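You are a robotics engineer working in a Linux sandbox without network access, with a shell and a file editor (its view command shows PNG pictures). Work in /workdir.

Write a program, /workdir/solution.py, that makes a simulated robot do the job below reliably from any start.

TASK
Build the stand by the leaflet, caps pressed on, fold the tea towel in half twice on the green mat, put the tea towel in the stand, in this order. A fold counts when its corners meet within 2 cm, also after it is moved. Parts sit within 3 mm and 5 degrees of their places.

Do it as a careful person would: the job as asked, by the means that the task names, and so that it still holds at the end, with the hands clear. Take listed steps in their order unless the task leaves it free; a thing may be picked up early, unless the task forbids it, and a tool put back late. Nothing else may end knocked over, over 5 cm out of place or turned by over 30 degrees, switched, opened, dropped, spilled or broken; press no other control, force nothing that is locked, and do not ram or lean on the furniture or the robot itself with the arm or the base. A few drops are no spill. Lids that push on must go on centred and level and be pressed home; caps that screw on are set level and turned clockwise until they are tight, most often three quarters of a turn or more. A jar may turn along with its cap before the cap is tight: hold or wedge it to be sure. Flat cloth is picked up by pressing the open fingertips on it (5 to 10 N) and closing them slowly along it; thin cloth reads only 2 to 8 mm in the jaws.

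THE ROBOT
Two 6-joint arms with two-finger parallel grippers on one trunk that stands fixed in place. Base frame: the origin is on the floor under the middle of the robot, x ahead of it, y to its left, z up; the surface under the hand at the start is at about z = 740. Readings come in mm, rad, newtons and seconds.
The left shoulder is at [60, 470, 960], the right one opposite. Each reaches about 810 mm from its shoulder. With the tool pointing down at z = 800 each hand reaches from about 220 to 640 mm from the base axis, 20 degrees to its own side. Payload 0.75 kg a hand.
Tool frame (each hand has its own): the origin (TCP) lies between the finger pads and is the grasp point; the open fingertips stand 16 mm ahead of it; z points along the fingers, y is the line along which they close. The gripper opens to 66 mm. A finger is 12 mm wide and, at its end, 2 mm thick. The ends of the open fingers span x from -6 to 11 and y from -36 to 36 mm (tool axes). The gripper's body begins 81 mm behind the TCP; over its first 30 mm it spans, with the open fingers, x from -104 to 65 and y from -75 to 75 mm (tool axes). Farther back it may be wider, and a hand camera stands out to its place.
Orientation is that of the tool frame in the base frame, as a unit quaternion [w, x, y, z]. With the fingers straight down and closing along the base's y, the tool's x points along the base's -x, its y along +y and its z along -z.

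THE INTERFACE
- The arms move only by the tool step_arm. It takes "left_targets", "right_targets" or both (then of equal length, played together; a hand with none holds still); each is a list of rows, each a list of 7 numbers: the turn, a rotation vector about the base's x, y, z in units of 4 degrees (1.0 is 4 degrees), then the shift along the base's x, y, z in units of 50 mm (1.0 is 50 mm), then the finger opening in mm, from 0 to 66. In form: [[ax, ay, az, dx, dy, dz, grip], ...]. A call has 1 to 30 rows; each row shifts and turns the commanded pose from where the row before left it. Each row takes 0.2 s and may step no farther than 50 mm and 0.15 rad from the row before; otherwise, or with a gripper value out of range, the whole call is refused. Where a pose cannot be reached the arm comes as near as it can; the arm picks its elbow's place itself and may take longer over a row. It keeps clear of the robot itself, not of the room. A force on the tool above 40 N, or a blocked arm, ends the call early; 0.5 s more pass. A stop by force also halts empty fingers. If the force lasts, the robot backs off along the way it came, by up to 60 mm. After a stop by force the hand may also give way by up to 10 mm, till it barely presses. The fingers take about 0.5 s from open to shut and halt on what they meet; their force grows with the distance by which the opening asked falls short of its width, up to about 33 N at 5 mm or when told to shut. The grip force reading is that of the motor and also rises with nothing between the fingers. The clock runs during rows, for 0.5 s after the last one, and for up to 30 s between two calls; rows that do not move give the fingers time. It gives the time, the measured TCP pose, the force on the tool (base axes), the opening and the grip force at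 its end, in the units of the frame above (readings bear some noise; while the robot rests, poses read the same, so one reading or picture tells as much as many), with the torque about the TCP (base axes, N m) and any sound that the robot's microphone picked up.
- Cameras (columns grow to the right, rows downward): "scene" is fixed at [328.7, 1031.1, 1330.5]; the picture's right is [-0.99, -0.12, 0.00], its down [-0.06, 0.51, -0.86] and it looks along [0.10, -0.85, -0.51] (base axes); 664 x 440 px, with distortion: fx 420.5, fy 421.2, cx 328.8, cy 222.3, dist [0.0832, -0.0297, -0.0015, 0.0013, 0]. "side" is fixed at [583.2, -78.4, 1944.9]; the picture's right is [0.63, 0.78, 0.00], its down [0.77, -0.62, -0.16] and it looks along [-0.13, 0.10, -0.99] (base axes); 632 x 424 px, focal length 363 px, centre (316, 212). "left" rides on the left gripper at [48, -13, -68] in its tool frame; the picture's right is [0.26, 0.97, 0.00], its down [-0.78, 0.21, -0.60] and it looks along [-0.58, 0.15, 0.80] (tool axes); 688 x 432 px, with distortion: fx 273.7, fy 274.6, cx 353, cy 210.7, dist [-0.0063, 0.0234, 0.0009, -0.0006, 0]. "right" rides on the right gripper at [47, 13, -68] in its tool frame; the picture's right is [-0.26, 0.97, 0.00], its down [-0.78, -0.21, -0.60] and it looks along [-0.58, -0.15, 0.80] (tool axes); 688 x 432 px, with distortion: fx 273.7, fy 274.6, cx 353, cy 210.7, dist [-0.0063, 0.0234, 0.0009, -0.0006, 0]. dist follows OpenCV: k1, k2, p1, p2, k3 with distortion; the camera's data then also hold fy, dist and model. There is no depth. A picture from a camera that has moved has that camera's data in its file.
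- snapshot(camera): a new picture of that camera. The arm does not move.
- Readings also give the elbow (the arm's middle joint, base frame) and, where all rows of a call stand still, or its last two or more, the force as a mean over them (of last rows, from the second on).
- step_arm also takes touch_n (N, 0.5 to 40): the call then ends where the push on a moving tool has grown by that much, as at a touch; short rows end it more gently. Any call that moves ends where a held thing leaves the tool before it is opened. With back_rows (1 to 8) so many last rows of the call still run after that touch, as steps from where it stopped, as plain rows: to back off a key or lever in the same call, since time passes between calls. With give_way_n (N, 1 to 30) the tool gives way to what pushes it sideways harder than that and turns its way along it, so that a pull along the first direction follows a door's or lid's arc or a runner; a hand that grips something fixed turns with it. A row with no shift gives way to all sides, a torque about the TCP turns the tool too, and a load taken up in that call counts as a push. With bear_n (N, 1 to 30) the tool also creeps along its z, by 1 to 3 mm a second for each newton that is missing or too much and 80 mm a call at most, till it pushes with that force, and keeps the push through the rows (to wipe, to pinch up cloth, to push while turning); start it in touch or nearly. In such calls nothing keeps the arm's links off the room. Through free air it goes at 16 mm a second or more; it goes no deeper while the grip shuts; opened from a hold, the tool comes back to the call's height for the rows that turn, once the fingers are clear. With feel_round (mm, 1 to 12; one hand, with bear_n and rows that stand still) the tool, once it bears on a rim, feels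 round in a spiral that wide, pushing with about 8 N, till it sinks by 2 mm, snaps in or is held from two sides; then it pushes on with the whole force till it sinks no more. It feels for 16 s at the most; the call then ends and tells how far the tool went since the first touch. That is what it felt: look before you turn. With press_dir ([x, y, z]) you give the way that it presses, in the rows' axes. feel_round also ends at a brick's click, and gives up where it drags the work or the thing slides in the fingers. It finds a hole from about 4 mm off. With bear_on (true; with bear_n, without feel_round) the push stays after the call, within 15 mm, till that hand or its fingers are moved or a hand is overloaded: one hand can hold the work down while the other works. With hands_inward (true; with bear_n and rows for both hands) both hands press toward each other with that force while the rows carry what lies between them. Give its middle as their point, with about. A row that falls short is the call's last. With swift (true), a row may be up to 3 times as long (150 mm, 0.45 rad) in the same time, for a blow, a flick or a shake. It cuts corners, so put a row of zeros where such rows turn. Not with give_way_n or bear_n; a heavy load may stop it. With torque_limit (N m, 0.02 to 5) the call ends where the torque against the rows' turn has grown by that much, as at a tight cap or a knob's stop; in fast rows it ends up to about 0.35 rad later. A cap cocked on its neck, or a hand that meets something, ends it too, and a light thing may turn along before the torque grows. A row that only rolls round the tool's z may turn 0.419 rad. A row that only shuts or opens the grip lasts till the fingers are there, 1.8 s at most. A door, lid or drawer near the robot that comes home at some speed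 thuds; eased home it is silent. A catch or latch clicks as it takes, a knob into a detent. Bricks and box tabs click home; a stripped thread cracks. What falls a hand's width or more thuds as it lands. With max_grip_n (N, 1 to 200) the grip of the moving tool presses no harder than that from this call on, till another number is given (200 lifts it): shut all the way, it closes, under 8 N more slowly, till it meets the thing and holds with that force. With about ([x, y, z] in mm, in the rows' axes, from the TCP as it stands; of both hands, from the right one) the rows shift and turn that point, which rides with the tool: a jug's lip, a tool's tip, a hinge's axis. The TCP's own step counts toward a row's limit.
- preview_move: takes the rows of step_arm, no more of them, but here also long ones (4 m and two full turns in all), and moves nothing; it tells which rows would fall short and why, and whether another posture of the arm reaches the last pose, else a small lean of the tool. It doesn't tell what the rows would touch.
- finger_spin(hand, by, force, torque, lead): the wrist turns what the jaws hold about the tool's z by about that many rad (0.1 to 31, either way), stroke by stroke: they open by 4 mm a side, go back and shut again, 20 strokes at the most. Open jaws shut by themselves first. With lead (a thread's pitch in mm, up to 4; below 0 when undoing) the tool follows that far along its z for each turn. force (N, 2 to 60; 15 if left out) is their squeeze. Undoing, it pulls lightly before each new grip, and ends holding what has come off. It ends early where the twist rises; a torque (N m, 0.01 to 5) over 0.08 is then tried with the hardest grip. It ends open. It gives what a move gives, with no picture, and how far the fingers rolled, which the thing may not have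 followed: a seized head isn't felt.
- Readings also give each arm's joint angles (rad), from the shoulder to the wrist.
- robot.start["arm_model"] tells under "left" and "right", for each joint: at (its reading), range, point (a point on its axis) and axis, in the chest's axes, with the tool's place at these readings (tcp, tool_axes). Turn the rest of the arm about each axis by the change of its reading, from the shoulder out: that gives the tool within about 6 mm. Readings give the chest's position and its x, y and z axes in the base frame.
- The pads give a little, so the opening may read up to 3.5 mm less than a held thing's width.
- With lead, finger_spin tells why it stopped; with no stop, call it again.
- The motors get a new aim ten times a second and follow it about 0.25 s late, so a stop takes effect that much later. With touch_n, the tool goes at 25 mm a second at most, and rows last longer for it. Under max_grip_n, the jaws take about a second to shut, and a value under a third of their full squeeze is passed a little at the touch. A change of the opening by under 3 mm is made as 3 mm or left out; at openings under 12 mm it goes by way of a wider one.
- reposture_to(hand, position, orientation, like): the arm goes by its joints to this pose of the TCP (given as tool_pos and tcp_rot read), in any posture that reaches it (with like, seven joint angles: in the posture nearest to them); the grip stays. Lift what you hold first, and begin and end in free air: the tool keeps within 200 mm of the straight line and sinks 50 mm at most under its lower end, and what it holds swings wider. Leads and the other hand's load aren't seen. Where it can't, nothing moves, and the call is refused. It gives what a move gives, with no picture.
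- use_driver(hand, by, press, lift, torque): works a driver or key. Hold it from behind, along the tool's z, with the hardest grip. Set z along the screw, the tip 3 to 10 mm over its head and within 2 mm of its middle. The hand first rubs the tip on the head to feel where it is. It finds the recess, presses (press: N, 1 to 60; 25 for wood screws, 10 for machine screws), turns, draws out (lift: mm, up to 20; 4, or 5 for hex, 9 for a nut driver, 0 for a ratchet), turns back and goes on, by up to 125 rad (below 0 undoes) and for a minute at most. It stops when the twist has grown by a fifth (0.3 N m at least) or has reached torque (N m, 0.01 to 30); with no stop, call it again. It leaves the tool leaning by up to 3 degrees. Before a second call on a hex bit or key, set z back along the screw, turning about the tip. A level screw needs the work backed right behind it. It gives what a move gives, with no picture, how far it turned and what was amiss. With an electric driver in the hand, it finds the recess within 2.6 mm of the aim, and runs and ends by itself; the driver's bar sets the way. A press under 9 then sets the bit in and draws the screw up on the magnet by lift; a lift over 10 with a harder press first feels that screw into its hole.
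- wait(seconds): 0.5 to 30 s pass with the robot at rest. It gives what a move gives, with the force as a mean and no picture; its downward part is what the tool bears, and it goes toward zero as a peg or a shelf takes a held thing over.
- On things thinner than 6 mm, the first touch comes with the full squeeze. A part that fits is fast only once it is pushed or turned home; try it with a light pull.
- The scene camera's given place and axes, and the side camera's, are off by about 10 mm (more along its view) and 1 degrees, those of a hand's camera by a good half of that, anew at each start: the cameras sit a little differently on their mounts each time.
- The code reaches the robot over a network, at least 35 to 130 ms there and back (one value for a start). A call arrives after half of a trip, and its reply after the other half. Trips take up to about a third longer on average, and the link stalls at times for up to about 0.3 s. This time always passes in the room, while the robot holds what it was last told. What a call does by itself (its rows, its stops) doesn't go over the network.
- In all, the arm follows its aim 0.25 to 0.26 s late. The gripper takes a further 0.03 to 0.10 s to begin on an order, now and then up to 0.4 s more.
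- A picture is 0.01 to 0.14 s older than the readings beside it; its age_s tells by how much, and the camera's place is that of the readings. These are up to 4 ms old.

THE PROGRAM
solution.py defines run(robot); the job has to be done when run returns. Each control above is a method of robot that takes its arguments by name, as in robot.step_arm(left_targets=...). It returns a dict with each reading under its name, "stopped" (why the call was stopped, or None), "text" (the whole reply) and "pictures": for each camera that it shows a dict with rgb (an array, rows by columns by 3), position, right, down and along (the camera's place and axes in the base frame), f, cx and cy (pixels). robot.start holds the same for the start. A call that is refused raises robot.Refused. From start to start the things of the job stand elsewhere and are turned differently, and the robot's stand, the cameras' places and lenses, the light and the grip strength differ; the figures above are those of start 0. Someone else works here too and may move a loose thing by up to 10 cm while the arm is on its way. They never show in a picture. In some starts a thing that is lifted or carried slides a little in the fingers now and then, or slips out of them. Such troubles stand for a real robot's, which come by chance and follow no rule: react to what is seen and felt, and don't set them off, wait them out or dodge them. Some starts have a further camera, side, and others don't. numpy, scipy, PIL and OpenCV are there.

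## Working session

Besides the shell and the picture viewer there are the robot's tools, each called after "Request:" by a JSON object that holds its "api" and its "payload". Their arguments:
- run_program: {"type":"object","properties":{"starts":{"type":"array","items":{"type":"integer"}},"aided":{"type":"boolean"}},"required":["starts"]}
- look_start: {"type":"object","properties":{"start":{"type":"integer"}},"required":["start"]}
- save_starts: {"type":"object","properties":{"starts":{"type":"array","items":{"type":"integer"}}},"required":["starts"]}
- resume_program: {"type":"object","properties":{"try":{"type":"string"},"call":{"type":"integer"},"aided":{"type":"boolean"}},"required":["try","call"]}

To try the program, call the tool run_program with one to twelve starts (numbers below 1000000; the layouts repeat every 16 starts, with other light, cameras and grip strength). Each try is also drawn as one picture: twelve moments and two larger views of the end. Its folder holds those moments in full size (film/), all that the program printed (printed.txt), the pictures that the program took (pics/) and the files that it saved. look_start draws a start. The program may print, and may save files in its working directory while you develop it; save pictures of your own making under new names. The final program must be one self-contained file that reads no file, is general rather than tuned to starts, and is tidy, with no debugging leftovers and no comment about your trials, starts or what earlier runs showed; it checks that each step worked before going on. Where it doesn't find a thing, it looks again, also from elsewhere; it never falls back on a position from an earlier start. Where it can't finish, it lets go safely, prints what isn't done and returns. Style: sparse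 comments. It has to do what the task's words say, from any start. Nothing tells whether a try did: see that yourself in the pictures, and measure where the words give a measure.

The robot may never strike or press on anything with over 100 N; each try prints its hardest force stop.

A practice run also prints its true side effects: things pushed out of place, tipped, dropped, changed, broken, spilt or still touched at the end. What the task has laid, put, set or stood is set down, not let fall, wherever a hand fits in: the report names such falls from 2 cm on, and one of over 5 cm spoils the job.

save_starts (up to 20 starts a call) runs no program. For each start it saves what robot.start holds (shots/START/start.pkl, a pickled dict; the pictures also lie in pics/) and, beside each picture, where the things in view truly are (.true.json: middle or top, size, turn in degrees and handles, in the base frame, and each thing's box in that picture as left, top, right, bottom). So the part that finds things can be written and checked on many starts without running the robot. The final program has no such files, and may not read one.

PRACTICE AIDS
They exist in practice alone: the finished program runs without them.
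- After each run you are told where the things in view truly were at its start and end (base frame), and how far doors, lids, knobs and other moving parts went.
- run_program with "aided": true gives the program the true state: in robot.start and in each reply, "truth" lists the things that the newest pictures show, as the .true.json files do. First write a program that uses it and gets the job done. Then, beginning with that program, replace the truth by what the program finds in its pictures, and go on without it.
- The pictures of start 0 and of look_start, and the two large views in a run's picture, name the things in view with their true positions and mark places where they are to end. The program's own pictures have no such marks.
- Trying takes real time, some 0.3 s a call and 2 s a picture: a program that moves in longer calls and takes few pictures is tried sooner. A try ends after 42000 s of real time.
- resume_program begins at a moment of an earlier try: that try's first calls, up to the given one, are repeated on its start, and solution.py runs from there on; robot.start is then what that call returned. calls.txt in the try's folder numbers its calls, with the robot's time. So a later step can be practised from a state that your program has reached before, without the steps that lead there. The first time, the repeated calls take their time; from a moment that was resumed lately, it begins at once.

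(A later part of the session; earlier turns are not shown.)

```bash
cd /workdir && cat src/a_geom.py src/b_arm.py
```

```text
"""Builds the tea towel stand, folds the towel twice and lays it in the stand.

Lengths are in mm. Poses are 4 x 4 matrices in the base frame.
"""
import copy
import functools
import itertools

import cv2
import numpy as np
from scipy.optimize import least_squares
from scipy.spatial.transform import Rotation

import pickle, time, traceback  #dev
LOG = open('log.txt', 'w') if __name__ != 'sol' else None  #dev
KEPT = []  #dev
def say(*a):  #dev
    with np.printoptions(precision=2, suppress=True, linewidth=250):  #dev
        print(*[round(x, 2) if isinstance(x, float) else x for x in a], file=LOG, flush=True)  #dev
def keep(*a):  #dev
    if LOG:  #dev
        with open('log.pkl', 'ab') as f:  #dev
            pickle.dump(a, f)  #dev

TABLE = 740.0
UP = np.array([0.0, 0.0, 1.0])
rad, deg, norm = np.radians, np.degrees, np.linalg.norm


class Trouble(Exception):
    """A step that did not work."""


# ---------------------------------------------------------------- geometry

def rx(a):
    c, s = np.cos(a), np.sin(a)
    return np.array([[1, 0, 0], [0, c, -s], [0, s, c]])


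def ry(a):
    c, s = np.cos(a), np.sin(a)
    return np.array([[c, 0, s], [0, 1, 0], [-s, 0, c]])


def rz(a):
    c, s = np.cos(a), np.sin(a)
    return np.array([[c, -s, 0], [s, c, 0], [0, 0, 1]])


def spin(vector):
    return cv2.Rodrigues(np.asarray(vector, float))[0]


def turn_of(matrix):
    return Rotation.from_matrix(matrix[:3, :3]).as_rotvec()


def frame(position=(0, 0, 0), axes=np.eye(3)):
    pose = np.eye(4)
    pose[:3, :3], pose[:3, 3] = axes, position
    return pose


def inverse(pose):
    return frame(-pose[:3, :3].T @ pose[:3, 3], pose[:3, :3].T)


def apply(pose, points):
    return np.asarray(points, float) @ pose[:3, :3].T + pose[:3, 3]


def shifted(pose, by):
    return frame(pose[:3, 3] + by, pose[:3, :3])


def raised(pose, by):
    return shifted(pose, by * UP)


def blend(a, b, share):
    axes = spin(share * turn_of(b @ inverse(a))) @ a[:3, :3]
    return frame(a[:3, 3] + share * (b[:3, 3] - a[:3, 3]), axes)


def unit(vector):
    return vector / max(norm(vector), 1e-9)


def wrap(angle, period=2 * np.pi):
    return (angle + period / 2) % period - period / 2


def bearing(vector):
    return np.arctan2(vector[1], vector[0])


def toward(angle):
    return np.array([np.cos(angle), np.sin(angle), 0.0])


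def at_height(point, z):
    return np.array([point[0], point[1], z])


def tool_pose(position, heading, pitch=0.0, roll=0.0):
    """Fingers down; the hand camera looks along heading, and pitch leans the fingers that way."""
    return frame(position, rz(heading) @ rx(roll) @ ry(np.pi - pitch))


def heading_of(pose):
    return bearing(pose[:3, 1]) - np.pi / 2


# ---------------------------------------------------------------- arms

UPPER_ARM, FOREARM, HAND = np.array([59.6, 0.0, 300.0]), 300.0, 199.8
TIP = 16.0
OPEN = 66.0
SIDEWAYS = [0, 3, 5]
JOINT_LOW = np.array([-2.0, -1.6, 0.45, -2.6, 0.15, -2.9])
JOINT_HIGH = np.array([2.0, 1.17, 2.95, 2.6, 2.1, 2.9])
FRICTION, LOAD_FRICTION = rad([0.33, 0.1, 0.38, 0.15, 0.1, 0.2]), rad([0, 0.08, 0, 0, 0, 0])
SAG = rad([0.0, 0.13, 0.085, 0.0, 0.0, 0.0])
GIVE = rad([0.25, 0.25, 0.25, 0.8, 0.6, 0.8])


class Arm:
    """Kinematics, calibration and friction state of one arm."""

    def __init__(self, name, start):
        self.name = name
        self.side = 1 if name == 'left' else -1
        self.shoulder = np.array(start['arm_model'][name]['point'][1]) + start['chest position']
        self.errors = np.zeros(16)
        self.tint = np.ones(3, np.float32)
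        self.grip = OPEN
        self.update(start)
        self.aim = self.read.copy()
        self.slack = np.zeros(6)
        self.goal = self.pose
        self.mount = inverse(self.fk(self.read)) @ camera_pose(start['pictures'][name])

    def update(self, reply):
        w, x, y, z = reply[self.name + '_tcp_rot']
        axes = Rotation.from_quat([x, y, z, w]).as_matrix()
        self.read = self.ik(frame(reply[self.name + '_tool_pos'], axes))
        self.opening = reply[self.name + '_grip_width']
        self.force = np.array(reply[self.name + '_contact_force'])

    def fk(self, q):
        upper = rz(q[0]) @ ry(q[1])
        fore = upper @ ry(q[2])
        axes = fore @ rz(q[3]) @ ry(q[4]) @ rz(q[5])
        return frame(self.shoulder + upper @ UPPER_ARM + FOREARM * fore[:, 2] + HAND * axes[:, 2], axes)

    def ik(self, pose):
        wrist = pose[:3, 3] - HAND * pose[:3, 2] - self.shoulder
        upper, crook = norm(UPPER_ARM), np.arctan2(UPPER_ARM[0], UPPER_ARM[2])
        bend = np.arccos(np.clip((wrist @ wrist - upper ** 2 - FOREARM ** 2) / (2 * upper * FOREARM), -1, 1))
        waist = bearing(wrist)
        lift = (np.arctan2(norm(wrist[:2]), wrist[2]) - crook
                - np.arctan2(FOREARM * np.sin(bend), upper + FOREARM * np.cos(bend)))
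        rest = (rz(waist) @ ry(lift + bend + crook)).T @ pose[:3, :3]
        return np.array([waist, lift, bend + crook, bearing(rest[:, 2]),
                         np.arccos(np.clip(rest[2, 2], -1, 1)), np.arctan2(rest[2, 1], -rest[2, 0])])

    def margin(self, pose):
        """How far the nearest joint is from its limit at this pose; below zero it is out of reach."""
        q = self.ik(pose)
        return min((q - JOINT_LOW).min(), (JOINT_HIGH - q).min())

    @staticmethod
    def load(q):
        """Rough gravity torque on each joint, N m."""
        fore = ry(q[1] + q[2])
        hand = fore @ rz(q[3]) @ ry(q[4])
        lever = np.cross(hand[:, 2], -0.7 * UP)
        elbow = lever[1] + 4.1 * fore[0, 2]
        shoulder = elbow + 0.024 * (ry(q[1]) @ UPPER_ARM)[0]
        return np.array([0.0, shoulder, elbow, lever @ fore[:, 2], lever @ hand[:, 1], 0.0])

    def offsets(self, q, errors=None):
        errors = self.errors if errors is None else errors
        flex = np.r_[0, errors[12:16], 0] * (self.load(q) - [0, 8, 4, 0, 0, 0])
        return rad(errors[:6] + flex)

    def true_camera(self, q, errors=None):
        errors = self.errors if errors is None else errors
        mount = frame(self.mount[:3, 3] + errors[6:9], spin(rad(errors[9:12])) @ self.mount[:3, :3])
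        return self.fk(q + self.offsets(q, errors)) @ mount

    @property
    def pose(self):
        return self.fk(self.read + self.offsets(self.read))

    def reading_for(self, pose):
        q = self.ik(pose)
        return q - self.offsets(q)

    def lag(self, q, slack):
        """How far the joints rest from their aim after moving in the directions slack (-1 to 1)."""
        load = self.load(q)
        return SAG * load - slack * (FRICTION + LOAD_FRICTION * np.abs(load))

    def torques(self, q, force):
        """The joint torques, in N m, with which the fingertips exert a force."""
        tip = apply(self.fk(q), TIP * UP)
        return np.array([(apply(self.fk(q + 1e-3 * joint), TIP * UP) - tip) @ force for joint in np.eye(6)])

    def pushing(self, q, force):
        """The aim with which the arm stands at q and pushes straight down with that force."""
        torque = self.torques(q, -force * UP)
        return q + GIVE * torque - self.lag(q, np.clip(torque, -1, 1))

    def natural_heading(self, point):
        return bearing(point - self.shoulder)


def camera_pose(picture):
    axes = np.array([picture['right'], picture['down'], picture['along']], float).T
    return frame(picture['position'], Rotation.from_matrix(axes).as_matrix())


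class Rig:
    """Moves the arms to true poses and takes pictures."""

    def __init__(self, robot):
        self.robot = robot
        self.left, self.right = Arm('left', robot.start), Arm('right', robot.start)
        self.arms = (self.left, self.right)
        self.clock = 0.0  #dev
        self.calls = 0  #dev
        self.truth = robot.start.get('truth')  #dev

    def note(self, reply):
        for arm in self.arms:
            arm.update(reply)
        self.clock = reply['clock']  #dev
        self.calls += 1  #dev
        self.reply = reply  #dev
        return reply

    def resync(self, arm, pose=None):
        """Gives the arm an absolute aim, after a call that left the aim unknown."""
        if pose is not None:
            arm.goal = pose
        q = arm.reading_for(arm.goal)
        arm.slack = np.clip((q - arm.read) / rad(0.3), -1, 1)
        arm.aim = q - arm.lag(q, arm.slack)
        aim = arm.fk(arm.aim)
        x, y, z, w = Rotation.from_matrix(aim[:3, :3]).as_quat()
        self.note(self.robot.reposture_to(hand=arm.name, position=aim[:3, 3].tolist(), orientation=[w, x, y, z]))

    def send(self, aims, grips=None, **options):
        """Plays joint aims, {arm: [q, ...]}, ramping to any new grips; returns why it was stopped, if it was."""
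        count = len(next(iter(aims.values())))
        widths = {arm: np.linspace(arm.grip, (grips or {}).get(arm, arm.grip), count + 1)[1:] for arm in aims}
        for first in range(0, count, 30):
            rows, part = {}, slice(first, first + 30)
            for arm, path in aims.items():
                poses = [arm.fk(q) for q in [arm.aim] + path[part]]
                rows[arm.name + '_targets'] = [
                    [*(deg(turn_of(b @ inverse(a))) / 4).tolist(), *((b - a)[:3, 3] / 50).tolist(), float(width)]
                    for a, b, width in zip(poses, poses[1:], widths[arm][part])]
                arm.aim, arm.grip = path[part][-1], widths[arm][part][-1]
            reply = self.note(self.robot.step_arm(**rows, **options))
            keep('step', self.calls, [(a.name, a.aim.copy(), a.read.copy(), a.force, np.array(reply[a.name + '_moment']), reply.get(a.name + '_mean force'), a.slack.copy()) for a in aims])  #dev
            if reply['stopped'] or 'out of reach' in reply['text']:
                say('   STOP', reply['stopped'], [l for l in reply['text'].split('\n') if 'reach' in l])  #dev
                for arm in aims:
                    arm.aim, arm.goal = arm.read.copy(), arm.pose
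                return reply['stopped'] or 'out of reach'
        return None

    @staticmethod
    def eased(paths, speed):
        """The places on the paths, counted in poses, of rows that ease in and out."""
        spans = np.max([[max(norm((b - a)[:3, 3]), 270 * norm(turn_of(b @ inverse(a))), 1e-3)
                         for a, b in zip(path, path[1:])] for path in paths], axis=0)
        marks, steps = np.r_[0, np.cumsum(spans)], []
        while sum(steps) < marks[-1]:
            steps.insert(0, min(0.2 * speed, 6.0 * 2 ** min(len(steps), 4)))
        if len(steps) > 3:
            steps = [steps[0] / 2] + steps
        return np.interp(np.cumsum(steps) / sum(steps) * marks[-1], marks, np.arange(len(marks)))

    def follow(self, paths, speed=180.0, pressing=False, push=None, **options):
        """Moves along {arm: [pose, ...]} together, at no speed a row to each pose; push is {arm: force to exert}."""
        paths = {arm: [arm.goal] + path for arm, path in paths.items()}
        count = len(next(iter(paths.values())))
        places = self.eased(paths.values(), speed) if speed else range(1, count)
        aims, slacks = {}, {}
        for arm, path in paths.items():
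            aims[arm] = []
            last, slack = arm.reading_for(path[0]), arm.slack
            for place in places:
                k = min(int(place), count - 2)
                pose = blend(path[k], path[k + 1], place - k)
                q = arm.reading_for(pose)
                if arm.margin(pose) < min(-0.06, arm.margin(path[0]) - 0.01) or abs(q[5] - last[5]) > 1:
                    raise Trouble(f'the {arm.name} arm cannot reach {pose[:3, 3].round()}')
                torque = np.zeros(6) if push is None else arm.torques(q, push[arm])
                slack = np.clip(slack + (q - last) / rad(0.1), -1, 1)
                slack[1:3] = np.where(np.abs(torque) > 0.3, np.sign(torque), slack)[1:3]
                if pressing:
                    slack[1] = max(slack[1], 0.3)
                last = q
                aims[arm].append(q + GIVE * torque - arm.lag(q, slack))
            slacks[arm] = slack
        aims = self.within_limits(aims)
        for arm, path in paths.items():
            arm.goal, arm.slack = path[-1], slacks[arm]
        return self.send(aims, **options)

    @staticmethod
    def within_limits(aims):
        """Splits the rows that would step too far."""
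        out = {arm: [] for arm in aims}
        for row in zip(*aims.values()):
            lasts = [out[arm][-1] if out[arm] else arm.aim for arm in aims]
            pairs = [(arm.fk(a), arm.fk(b)) for arm, a, b in zip(aims, lasts, row)]
            parts = int(max(max(norm((b - a)[:3, 3]) / 47, norm(turn_of(b @ inverse(a))) / 0.143) for a, b in pairs)) + 1
            for arm, a, b in zip(aims, lasts, row):
                out[arm] += [a + (b - a) * (k + 1) / parts for k in range(parts)]
        return out

    def move(self, arm, *poses, speed=180.0):
        """A free move; a wide turn of the wrist goes the way that its joint allows."""
        path = [arm.goal]
        for pose in poses:
            start, roll = path[-1], (arm.ik(path[-1])[5], arm.ik(pose)[5])
            if abs(roll[1] - roll[0]) > 1.5:
                for share in (0.25, 0.5, 0.75):
                    fingers = unit(start[:3, 2] + share * (pose[:3, 2] - start[:3, 2]))
                    axes = spin(np.cross(start[:3, 2], fingers)) @ start[:3, :3]
                    q = arm.ik(frame(blend(start, pose, share)[:3, 3], axes))
                    path.append(arm.fk(np.r_[q[:5], roll[0] + share * (roll[1] - roll[0])]))
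            path.append(pose)
        self.move_together({arm: path[1:]}, speed)

    def move_together(self, paths, speed=180.0, **options):
        stopped = self.follow(paths, speed, **options)
        if stopped:
            for arm in paths:
                self.resync(arm, arm.pose)
            raise Trouble(f'a move was stopped: {stopped}')

    def settle(self, *arms, within=1.0, tries=5):
        """Works off what friction left of the way to the goal."""
        for _ in range(tries):
            aims = {}
            for arm in arms:
                miss = arm.goal @ inverse(arm.pose)
                if max(norm((arm.goal - arm.pose)[:3, 3]), 130 * norm(turn_of(miss))) < within:
                    continue
                q = arm.reading_for(arm.goal)
                due = np.abs(q - arm.read) > within * rad([0.055, 0.055, 0.08, 0.15, 0.15, 0.2])
                way = np.sign(q - arm.read)
                onward = due & (way * arm.slack > 0.99)
                arm.slack = np.where(due, way, arm.slack)
                aim = np.where(onward, arm.aim + q - arm.read, np.where(due, q - arm.lag(q, 0.85 * arm.slack), arm.aim))
                aims[arm] = [(arm.aim + aim) / 2, aim]
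            if not aims or self.send(aims):
                break
            say('      settle', *[np.r_[(a.goal - a.pose)[:3, 3], deg(turn_of(a.goal @ inverse(a.pose)))] for a in aims])  #dev

    def home_in(self, arm, pose, within=0.35, tries=14):
        """Comes down onto pose again and again, each time with only the joints that are still off."""
        want = arm.reading_for(pose)
        out, radius = toward(want[0]), norm((pose[:3, 3] - arm.shoulder)[:2])
        away = rad([0.6, -1.2, -1.3, 0.8, 2.5, 1.0])
        lag, back = arm.lag(want, -np.sign(away)), arm.lag(want, np.sign(away))
        moving, count, still = np.ones(6, bool), np.zeros(6), arm.aim
        for attempt in range(tries):
            rows = [want + away - back] * 2 + [want + share * away - lag for share in (0.5, 0.15, 0)]
            if self.send({arm: [np.where(moving, row, still) for row in rows]}):
                raise Trouble('the hand was stopped above the stand')
            count += moving
            lag += moving * (arm.read - arm.aim - lag) / np.minimum(count, 3)
            still = arm.aim.copy()
            still[SIDEWAYS] = (arm.read - (lag + back) / 2)[SIDEWAYS]
            miss, turn = apply(pose, TIP * UP) - apply(arm.pose, TIP * UP), turn_of(pose @ inverse(arm.pose))[2]
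            allowed = within * (1 + 0.08 * attempt)
            swing = miss @ np.cross(UP, out)
            moving[0] = abs(swing) > allowed
            moving[[1, 2, 4]] = abs(miss @ out) > 1.3 * allowed or abs(miss[2]) > 2
            want[0] = arm.read[0] + moving[0] * swing / radius
            twist = turn - (want[0] - arm.read[0])
            moving[3], moving[5] = False, 130 * abs(twist) > allowed
            want[5] = arm.read[5] - twist
            say('      home', np.array([miss @ out, swing, miss[2], deg(turn)]), moving.astype(int))  #dev
            if not moving.any():
                break
        arm.goal, arm.slack = arm.pose, -np.sign(away)
        arm.slack[SIDEWAYS] = 0
        return still - arm.read

    def jaws(self, arm, opening, rows=1, **options):
        arm.grip = opening
        self.send({arm: [arm.aim] * rows}, **options)
        return arm.opening

    def shoot(self, arm, tag=''):
        reply = self.robot.snapshot(camera=arm.name)
        picture = reply['pictures'][arm.name]
        self.truth = reply.get('truth')  #dev
        shot = Shot(picture, arm)
        say('   shot', self.calls + 1, arm.name, tag, 't', self.clock, arm.pose[:3, 3])  #dev
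        self.calls += 1  #dev
        keep('shot', self.calls, tag, arm.name, picture, arm.errors.copy(), arm.mount, arm.opening, self.truth)  #dev
        return shot
```

```bash
cd /workdir && cat src/f_hand.py src/h_towel.py
```

```text
# ---------------------------------------------------------------- looking, taking and setting down

CAMERA_TURN = rad(14.5)
CLEAR = TABLE + 145


def leaned(arm, pose, pivot=None, margin=0.1):
    """The pose, leaned away from the shoulder about pivot just enough to be in reach."""
    pivot = pose[:3, 3] if pivot is None else pivot
    axis = toward(arm.natural_heading(pivot) - np.pi / 2)
    for angle in rad(np.arange(0, 60, 2.0)):
        option = frame(pivot, spin(axis * angle)) @ shifted(pose, -pivot)
        if arm.margin(option) > margin or arm.ik(option)[4] < JOINT_LOW[4] + margin:
            return option
    return pose


def view_pose(arm, target, heading, distance, slant=9.0, tilt=0.0):
    """The camera faces heading and sees target slant degrees below its picture's top, tilt degrees off the vertical."""
    pose = tool_pose(target, heading - arm.side * CAMERA_TURN)
    sight = rz(heading) @ ry(np.pi - rad(slant)) @ UP
    pose = shifted(pose, -distance * sight - pose[:3, :3] @ arm.mount[:3, 3])
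    pose = frame(target, spin(toward(heading - np.pi / 2) * rad(tilt - slant))) @ shifted(pose, -target)
    return leaned(arm, pose, target, 0.15)


def tip_pose(point, heading, pitch=0.0):
    """The tool with the lowest corner of its fingertips at point."""
    pose = tool_pose(point, heading, pitch)
    return shifted(pose, -pose[:3, :3] @ [8 * np.tanh(pitch * 8), 0, TIP])


def least_pitch(arm, point, heading, margin=0.12):
    for pitch in rad(np.arange(0, 41, 2.5)):
        if arm.margin(tip_pose(point, heading, pitch)) > margin:
            break
    return pitch


def handy(arm, point, heading):
    """heading or its opposite, whichever suits the wrist; it is biased toward the middle of the table."""
    best = arm.natural_heading(point) - 0.25 * arm.side
    return best + wrap(heading - best, np.pi)


class Hands(Rig):
    """Moves that serve every kind of part."""

    def travel(self, arm, *poses, height=CLEAR, opening=None):
        """Goes to the first pose over the given height, and on through the others."""
        start, end = arm.goal, poses[0]
        over = [leaned(arm, raised(pose, height - pose[2, 3]), margin=0.0) for pose in (start, end) if pose[2, 3] < height - 1]
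        if opening is not None and start[2, 3] < height - 1:
            self.move(arm, over.pop(0))
        arm.grip = arm.grip if opening is None else opening
        self.move(arm, *over, *poses)

    def rest(self, arm):
        self.travel(arm, tool_pose(arm.shoulder + [280, 0, 20], 0))

    def look(self, arm, target, heading, distance, slant=9.0, tilt=9.0, tag=''):
        self.travel(arm, view_pose(arm, target, heading, distance, slant, tilt), opening=OPEN if arm.grip else None)
        return self.shoot(arm, tag)

    def grasp(self, arm, pose, opening):
        """Comes down along the fingers and shuts them; returns the width held."""
        back = -pose[:3, 2]
        self.travel(arm, shifted(pose, 45 * back), shifted(pose, 22 * back), opening=opening)
        self.settle(arm, within=2.5, tries=2)
        self.lower(arm, pose)
        return self.jaws(arm, 0)

    def lower(self, arm, pose):
        """Comes down to pose, the last of the way by the readings."""
        self.move(arm, raised(pose, 5), speed=50)
        for _ in range(2):
            left = arm.pose[2, 3] - pose[2, 3]
            if left > 1.2:
                self.sink(arm, [raised(arm.goal, -min(left - 0.3, 7))], arm.aim - arm.reading_for(arm.goal), 4.0)

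    def let_go(self, arm, by=14.0):
        self.jaws(arm, min(arm.opening + by, OPEN))
        self.move(arm, leaned(arm, shifted(arm.goal, -30 * arm.goal[:3, 2]), margin=0.0), speed=100)

    def sink(self, arm, poses, bias, step):
        """Goes through poses in short rows, with the offset of the aim that home_in has found."""
        rows = []
        for a, b in zip([arm.goal] + poses, poses):
            count = int(norm((b - a)[:3, 3]) / step) + 1
            rows += [arm.reading_for(blend(a, b, (k + 1) / count)) + bias for k in range(count)]
        arm.goal = poses[-1]
        return self.send({arm: rows + rows[-1:]})

    def press(self, arm, forces, floor):
        """Pushes straight down with each force in turn, following what gives way until the tool is down to floor."""
        for force in forces:
            arm.goal = frame(at_height(arm.goal[:3, 3], arm.pose[2, 3]), arm.goal[:3, :3])
            if arm.goal[2, 3] < floor:
                break
            aim = arm.pushing(arm.reading_for(arm.goal), force)
            stopped = self.send({arm: [(arm.aim + aim) / 2, aim, aim]})
            say('   press', force, (arm.pose - arm.goal)[:3, 3], deg(turn_of(arm.pose @ inverse(arm.goal))), arm.force)  #dev
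            if stopped:
                self.resync(arm, arm.pose)
                break

    def drag(self, pulls, heading, depth):
        """Presses the open fingertips on spots and pulls them along: {arm: (from, to)}."""
        pitches = {arm: max(least_pitch(arm, spot, heading) for spot in ends) for arm, ends in pulls.items()}

        def poses(end, height):
            return {arm: [tip_pose(ends[end] + height * UP, heading, pitches[arm])] for arm, ends in pulls.items()}

        for arm in pulls:
            self.travel(arm, *poses(0, 40)[arm], *poses(0, 12)[arm], opening=OPEN)
        self.settle(*pulls, within=2)
        self.move_together(poses(0, -depth), speed=30)
        self.move_together(poses(1, -depth), speed=40, pressing=True)
        self.move_together(poses(1, 50), speed=100)


# ---------------------------------------------------------------- the towel

P = dict(aside=12, ahead=18, roll=15, force=20, forcer=12, rate=2, late=0.5, mu=0.4, outside=7, layer=0.75, tilt=6, drop2=17, slide=4, taut=7, scoop2=64, hem2=57, aside2=12, pitch2=34, pitch2l=28, open2=56, lift2=265, lead2=2, taut2=8)  #dev
PINCH = 48.0
STAND_BOX = [list(itertools.product(np.linspace(-146, 146, 9), (-116, 116), (-12, 0)))]
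BUILT_BOX = [list(itertools.product(np.linspace(-146, 146, 9), (-116, 116), (-12, WOOD_TOP)))]
HALF_WIDTH = 68.0


def over(arm, point, heading, pitch=0.0, roll=0.0):
    """The fingertips at point, the hand leaning as far as its reach asks for."""
    point = np.asarray(point, float)
    pose = frame(point, spin(toward(heading) * roll)) @ tip_pose(np.zeros(3), heading, pitch)
    return leaned(arm, pose, point, 0.12)


def tips(arm):
    return apply(arm.pose, TIP * UP)


class Folder(Builder):
    """Folds the towel and lays it in the stand."""

    def cloth(self, shots):
        box = BUILT_BOX if self.built else STAND_BOX
        return ClothView([shot.without(box, self.stand) for shot in shots], self.mat)

    def look_over_mat(self, places, tag):
        shots = []
        for arm in self.arms:
            shots += [self.look(arm, np.array([x, self.mat[1, 3] + arm.side * 160, CLOTH]), 0, 340, 12, 8, tag) for x in places]
            self.rest(arm)
        return self.cloth(shots)

    def lane(self):
        """The y at which the open towel lies on the mat, clear of the stand."""
        return max(self.mat[1, 3] + np.clip(-self.mat[1, 3], -30, 30), apply(self.stand, STAND_BOX[0])[:, 1].max() + 230)

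    def square_towel(self):
        """Slides the open towel until both of its far corners are in reach; returns its pose."""
        for attempt in range(3):
            towel, share = self.look_over_mat((310, 460, 600), 'towel').whole(TOWEL)
            home = frame([min(towel[0, 3], max(390, self.mat[0, 3] - 78)), self.lane(), CLOTH])
            say('TOWEL', towel[:3, 3], float(deg(bearing(towel[:, 0]))), float(share), 'home', home[:3, 3]); peek(self, 'towel')  #dev
            if share < 0.4:
                raise Trouble('the towel does not lie open')
            spots = {arm: np.array([-65.0, arm.side * 140, 0]) for arm in self.arms}
            pulls = {arm: (apply(towel, spot), apply(home, spot)) for arm, spot in spots.items()}
            if attempt == 2 or max(norm(b - a) for a, b in pulls.values()) < 20:
                return towel
            self.drag(pulls, 0, 5)

    def pinch_corner(self, arm, towel):
        """Pinches up the far corner on the arm's side; returns the hand's pitch."""
        corner = towel @ frame([TOWEL[0], arm.side * TOWEL[1], 0])
        shot = self.look(arm, apply(corner, [-25, -arm.side * 25, 0]), 0, 210, 13, 12, 'corner')
        corner, share = self.cloth([shot]).corner(corner, arm.side, (50, 50), 40)
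        say('CORNER', arm.name, corner[:3, 3], float(deg(bearing(corner[:, 0]))), float(share))  #dev
        if share < 0.6:
            raise Trouble('a corner of the towel is not where it was')
        heading, inward = bearing(corner[:, 0]), -arm.side * corner[:3, 1]
        end = apply(corner, [-P['ahead'], 0, 0]) + (P['aside'] + PINCH) * inward
        pitch = least_pitch(arm, end - 8 * corner[:3, 0], heading)
        end -= 18 * pitch * corner[:3, 0]
        start = end - (PINCH / 2 - 1) * inward
        self.travel(arm, tip_pose(start + 70 * UP, heading, pitch), tip_pose(start + 9 * UP, heading, pitch), opening=PINCH)
        self.settle(arm, within=2)
        self.move(arm, tip_pose(start - 6 * UP, heading, pitch), speed=30)
        self.move_together({arm: [tip_pose(end - 6 * UP, heading, pitch)]}, speed=12, pressing=True, grips={arm: 0})
        self.jaws(arm, 0, 2)
        say('PINCH', arm.name, float(deg(pitch)), arm.opening, arm.force, (arm.pose - arm.goal)[:3, 3])  #dev
        self.move(arm, tip_pose(end + 14 * UP, heading, pitch), speed=60)
        if arm.opening < 1:
            raise Trouble(f'the {arm.name} hand missed the towel')
        return pitch

    def far_corners(self, edge, legs, reach, tag):
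        """The corners at both ends of a far edge as each hand sees them from where it is, and how well."""
        found = [self.cloth([self.shoot(arm, tag)]).corner(edge @ frame([0, arm.side * TOWEL[1], 0]), arm.side, legs, reach, 6)
                 for arm in self.arms]
        corners, shares = np.array([corner[:3, 3] for corner, _ in found]), np.array([share for _, share in found])
        c = peek(self, tag); say('FAR', tag, corners[:, :2].ravel(), shares, *([] if c is None else ['lower', (corners - c[[0, 1]])[:, :2].ravel(), 'top', (corners - c[[3, 2]])[:, :2].ravel()]))  #dev
        return corners, shares

    def fold_lengthwise(self):
        """Lifts the towel by its far corners, lays half of it toward the robot and the other half back over it."""
        towel = self.square_towel()
        pitches = {arm: self.pinch_corner(arm, towel) for arm in self.arms}
        span, length = norm((self.left.goal - self.right.goal)[:2, 3]), 2 * TOWEL[0] - P['ahead']
        edge = frame([self.mat[0, 3] - 12, self.lane() - 10, CLOTH])

        def both(*stops):
            """Each stop: where the held edge is, from where it is to end, its height and the added pitch and roll."""
            return {arm: [over(arm, apply(edge, [x - P['ahead'], arm.side * span / 2, height]), bearing(edge[:, 0]),
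                               min(pitch + rad(lean), rad(38)), arm.side * rad(roll)) for x, height, lean, roll in stops]
                    for arm, pitch in pitches.items()}

        lift = both((95, length, 35, 0))
        self.move_together({arm: [shifted(arm.goal, [-40, 0, 120])] + lift[arm] for arm in self.arms}, speed=120)
        for _ in range(8):
            span += 8
            self.move_together(both((95, length, 35, 0)))
            reached = (tips(self.left) - tips(self.right))[1]
            if span - reached > 4:
                break
        span = reached
        say('span', span, self.left.opening, self.right.opening); peek(self, 'hang')  #dev
        self.move_together(both((75, length - 70, 30, 0), (-20, 145, 15, 0), (-104, 140, 5, 0)), speed=80)
        edge = shifted(edge, [-8, 12, 0])
        stops = (-80, 80, 25, 0), (-35, 44, 35, 0)
        for look in range(4):
            self.move_together(both(*stops), speed=80)
            expected = apply(edge, [[0, TOWEL[1], 0], [0, -TOWEL[1], 0]])
            corners, shares = self.far_corners(edge, (16, 30), 40, 'edge')
            corners = np.where(shares[:, None] > 0.45, corners, expected + 6 * edge[:3, 0])
            edge = frame(corners.mean(0), rz(bearing(corners[0] - corners[1]) - np.pi / 2))
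            if look and shares.min() > 0.45:
                break
            stops = (-10, 28, 28, 0),
        self.move_together(both((0, 24, 5, P['roll']), (1, 8, 0, P['roll'] / 2)), speed=60)
        for arm in self.arms: self.shoot(arm, 'low')  #dev
        self.move_together(both((1, -2, 0, 0)), speed=30)
        span += 54
        self.move_together(both((1, -2, 0, 0)), speed=20, pressing=True, grips=dict.fromkeys(self.arms, PINCH))
        say('released', edge[:2, 3], float(deg(bearing(edge[:, 0]))), *[(arm.pose - arm.goal)[:3, 3] for arm in self.arms])  #dev
        self.move_together({arm: [raised(arm.pose, 15), leaned(arm, raised(arm.goal, 130))] for arm in self.arms}, speed=80)
        peek(self, 'laid1')  #dev
        return edge

    def slide(self, start, end, spots):
        """Presses the fingertips on spots of the towel, {arm: spot}, and takes it, taut, from one level pose to another."""
        middle = np.mean(list(spots.values()), axis=0)

        def poses(height, *shares):
            return {arm: [over(arm, apply(blend(start, end, share), spot + P['taut'] * (share > 0) * unit(spot - middle)) + height * UP, 0)
                          for share in shares] for arm, spot in spots.items()}

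        for arm in spots:
            self.travel(arm, *poses(45, 0)[arm], *poses(14, 0)[arm], opening=0)
        self.move_together(poses(2, 0), speed=30)
        self.move_together(poses(2, 0.05, 0.25, 0.5, 0.75, 1), speed=50, push=dict.fromkeys(spots, -P['slide'] * UP))
        say('   slide', *[tips(arm) - apply(end, spot) for arm, spot in spots.items()], float(norm(tips(self.left) - tips(self.right))))  #dev
        for arm in spots:
            arm.goal = arm.pose
        self.move_together({arm: [raised(arm.pose, 15), leaned(arm, raised(arm.pose, 70))] for arm in spots}, speed=80)
        for arm in spots:
            self.rest(arm)

    def measure_end(self, arm, guess):
        """The end of the folded towel near guess, with x pointing out of it, and half its width."""
        for _ in range(2):
            spot = apply(guess, [-15, 0, 0])
            view = self.cloth([self.look(arm, spot, arm.natural_heading(spot), 230, 13, 12, 'end')])
            found = [view.corner(guess @ frame([0, side * HALF_WIDTH, 0]), side, (45, 45), 45, 18) for side in (1, -1)]
            (first, second), share = (corner[:3, 3] for corner, _ in found), min(share for _, share in found)
            say('END', arm.name, first, second, float(norm(first - second)), float(deg(bearing(first - second))) - 90, float(share)); peek(self, 'end')  #dev
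            if share > 0.5 and abs(norm(first - second) / 2 - HALF_WIDTH) < 12:
                return frame((first + second) / 2, rz(bearing(first - second) - np.pi / 2)), norm(first - second) / 2
        raise Trouble('an end of the towel is not where it was')

    def scoop(self, hands, inward, opening, layers):
        """Gathers all layers at an edge: one finger pins them and the other sweeps in along the mat.

        hands is {arm: (spot on the edge, heading, pitch, force)}.
        """
        def poses(widths, height=0.0):
            tilts = [spin(np.cross(inward, UP) * min(np.arctan2(P['layer'] * layers, width), rad(P['tilt']))) for width in widths]
            return {arm: [frame(spot + (opening - width - P['outside']) * inward + (height - 1) * UP, tilt)
                          @ tip_pose(width / 2 * inward, heading, pitch) for width, tilt in zip(widths, tilts)]
                    for arm, (spot, heading, pitch, _) in hands.items()}

        for arm in hands:
            self.travel(arm, leaned(arm, *poses([opening], 50)[arm], margin=0), *poses([opening], 25)[arm], opening=opening)
        self.move_together(poses([opening], 9), speed=60)
        self.settle(*hands, within=2)
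        self.move_together(poses([opening]), speed=30)
        self.move_together(poses([opening] * 3), speed=0, push={arm: -hand[3] * UP for arm, hand in hands.items()})
        say('   on end', *[np.r_[tips(arm) - apply(arm.goal, TIP * UP), deg(turn_of(arm.pose @ inverse(arm.goal)) @ np.cross(inward, UP))] for arm in hands])  #dev
        for first, last, rate, share in ((opening, opening - 24, P['rate'], 1), (opening - 24, 0, 4, P['late'])):
            widths = np.linspace(first, last, int((first - last) / rate) + 1)[1:]
            self.follow(poses(widths), speed=0, grips=dict.fromkeys(hands, last),
                        push={arm: share * hand[3] * (P['mu'] * inward - UP) for arm, hand in hands.items()})
            say('   stage', *[np.r_[arm.opening, (tips(arm) - apply(arm.goal, TIP * UP)) @ inward, tips(arm)[2], deg(turn_of(arm.pose @ inverse(arm.goal)) @ np.cross(inward, UP))] for arm in hands]); peek(self, 'stage')  #dev
            for arm in hands: self.shoot(arm, 'stage')  #dev
        self.send({arm: [arm.aim] * 2 for arm in hands})
        say('SCOOP', *[np.r_[arm.opening, arm.force, tips(arm) - apply(arm.goal, TIP * UP)] for arm in hands]); peek(self, 'scooped')  #dev
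        self.move_together(poses([0], 15), speed=60)
        say('   lifted', *[arm.opening for arm in hands])  #dev
        for arm in hands:
            if arm.opening < 1:
                raise Trouble(f'the {arm.name} hand missed the towel')

    def fold_across(self, edge):
        """Turns the strip until both hands can take one end, and lays that end on the other.

        Returns the open end, with x pointing out of it, and the side on which the corners lie.
        """
        side = 1 if self.mat[1, 3] > -45 else -1
        lead, rear = self.arms[::side]
        turned = frame([self.mat[0, 3] - 6, 8 if side > 0 else -20, CLOTH], rz(side * rad(46)))
        self.slide(edge @ frame([-HALF_WIDTH, 0, 0]), turned, {arm: np.array([0, arm.side * 145, 0]) for arm in self.arms})
        peek(self, 'turned')  #dev
        near, half = self.measure_end(lead, turned @ frame([0, side * TOWEL[1], 0], rz(side * np.pi / 2)))
        near = near @ HALF_TURN
        pitches = {lead: rad(P['pitch2l']), rear: rad(P['pitch2'])}
        hem, aside = P['hem2'], half - P['aside2']

        def heading(arm, at):
            return bearing(at[:, 0]) - arm.side * np.pi / 2

        def both(at, *stops):
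            """Each stop: where the held end is from at, and its height."""
            return {arm: [over(arm, apply(at, [x - hem, arm.side * (aside + (P['lead2'] if arm is lead else P['taut2'])), height]),
                               heading(arm, at), pitches[arm]) for x, height in stops] for arm in self.arms}

        self.scoop({arm: (apply(near, [0, arm.side * aside, 0]), heading(arm, near), pitch, P['force'] if arm is lead else P['forcer'])
                    for arm, pitch in pitches.items()},
                   near[:3, 0], P['scoop2'], 2)
        self.move_together(both(near, (2 * hem, 120), (hem - 5, P['lift2'] + 28 - hem)), speed=100)
        c = peek(self, 'lifted'); k = [0, 3] if side > 0 else [1, 2]; say('GRIP', apply(inverse(near), c[k]) - apply(inverse(near), tips(lead)))  #dev
        if norm(c[k[0]] - c[k[1]]) > 60: raise Trouble('one layer')  #dev
        far = near @ frame([187, 0, 0])
        self.move_together(both(far, (hem - 193, 206 - hem)), speed=80)
        for stops in ((hem - 148, 178 - hem),), ((-55, 78), (-35, 48)):
            self.move_together(both(far, *stops), speed=80)
            view = self.cloth([self.shoot(arm, 'far') for arm in self.arms])
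            corner, share = view.corner(far @ frame([0, side * half, 0]), side, (100, 25), 45)
            c = peek(self, 'far'); say('FAR', corner[:3, 3], float(deg(bearing(corner[:, 0]) - bearing(near[:, 0]))), float(share), apply(inverse(near), corner[:3, 3]))  #dev
            if share > 0.45:
                far = corner @ frame([0, -side * half, 0])
        self.move_together(both(far, (-4, 26), (0, P['drop2'])), speed=60)
        say('   pinned', *[np.r_[apply(inverse(far), tips(arm)), deg(np.arcsin(arm.pose[2, 1]))] for arm in self.arms]); peek(self, 'laid')  #dev
        self.follow(both(far, *[(-x, P['drop2']) for x in np.linspace(0, P['open2'] / 2, 8)[1:]]), speed=0, grips=dict.fromkeys(self.arms, P['open2']))
        self.send({arm: [arm.aim] * 2 for arm in self.arms})
        for arm in self.arms: self.shoot(arm, 'open')  #dev
        peek(self, 'half')  #dev
        self.move_together(both(far, (hem - 5, P['drop2'])), speed=40)
        for arm in self.arms: self.shoot(arm, 'open')  #dev
        peek(self, 'opened')  #dev
        self.move_together({arm: [raised(arm.pose, 15), leaned(arm, shifted(arm.goal, -110 * arm.goal[:3, 2]))] for arm in self.arms}, speed=80)
        for arm in self.arms:
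            self.rest(arm)
        c = peek(self, 'fold2'); say('FOLD2', *([] if c is None else [apply(inverse(corner), c).round().tolist()]))  #dev
        return far, side
```

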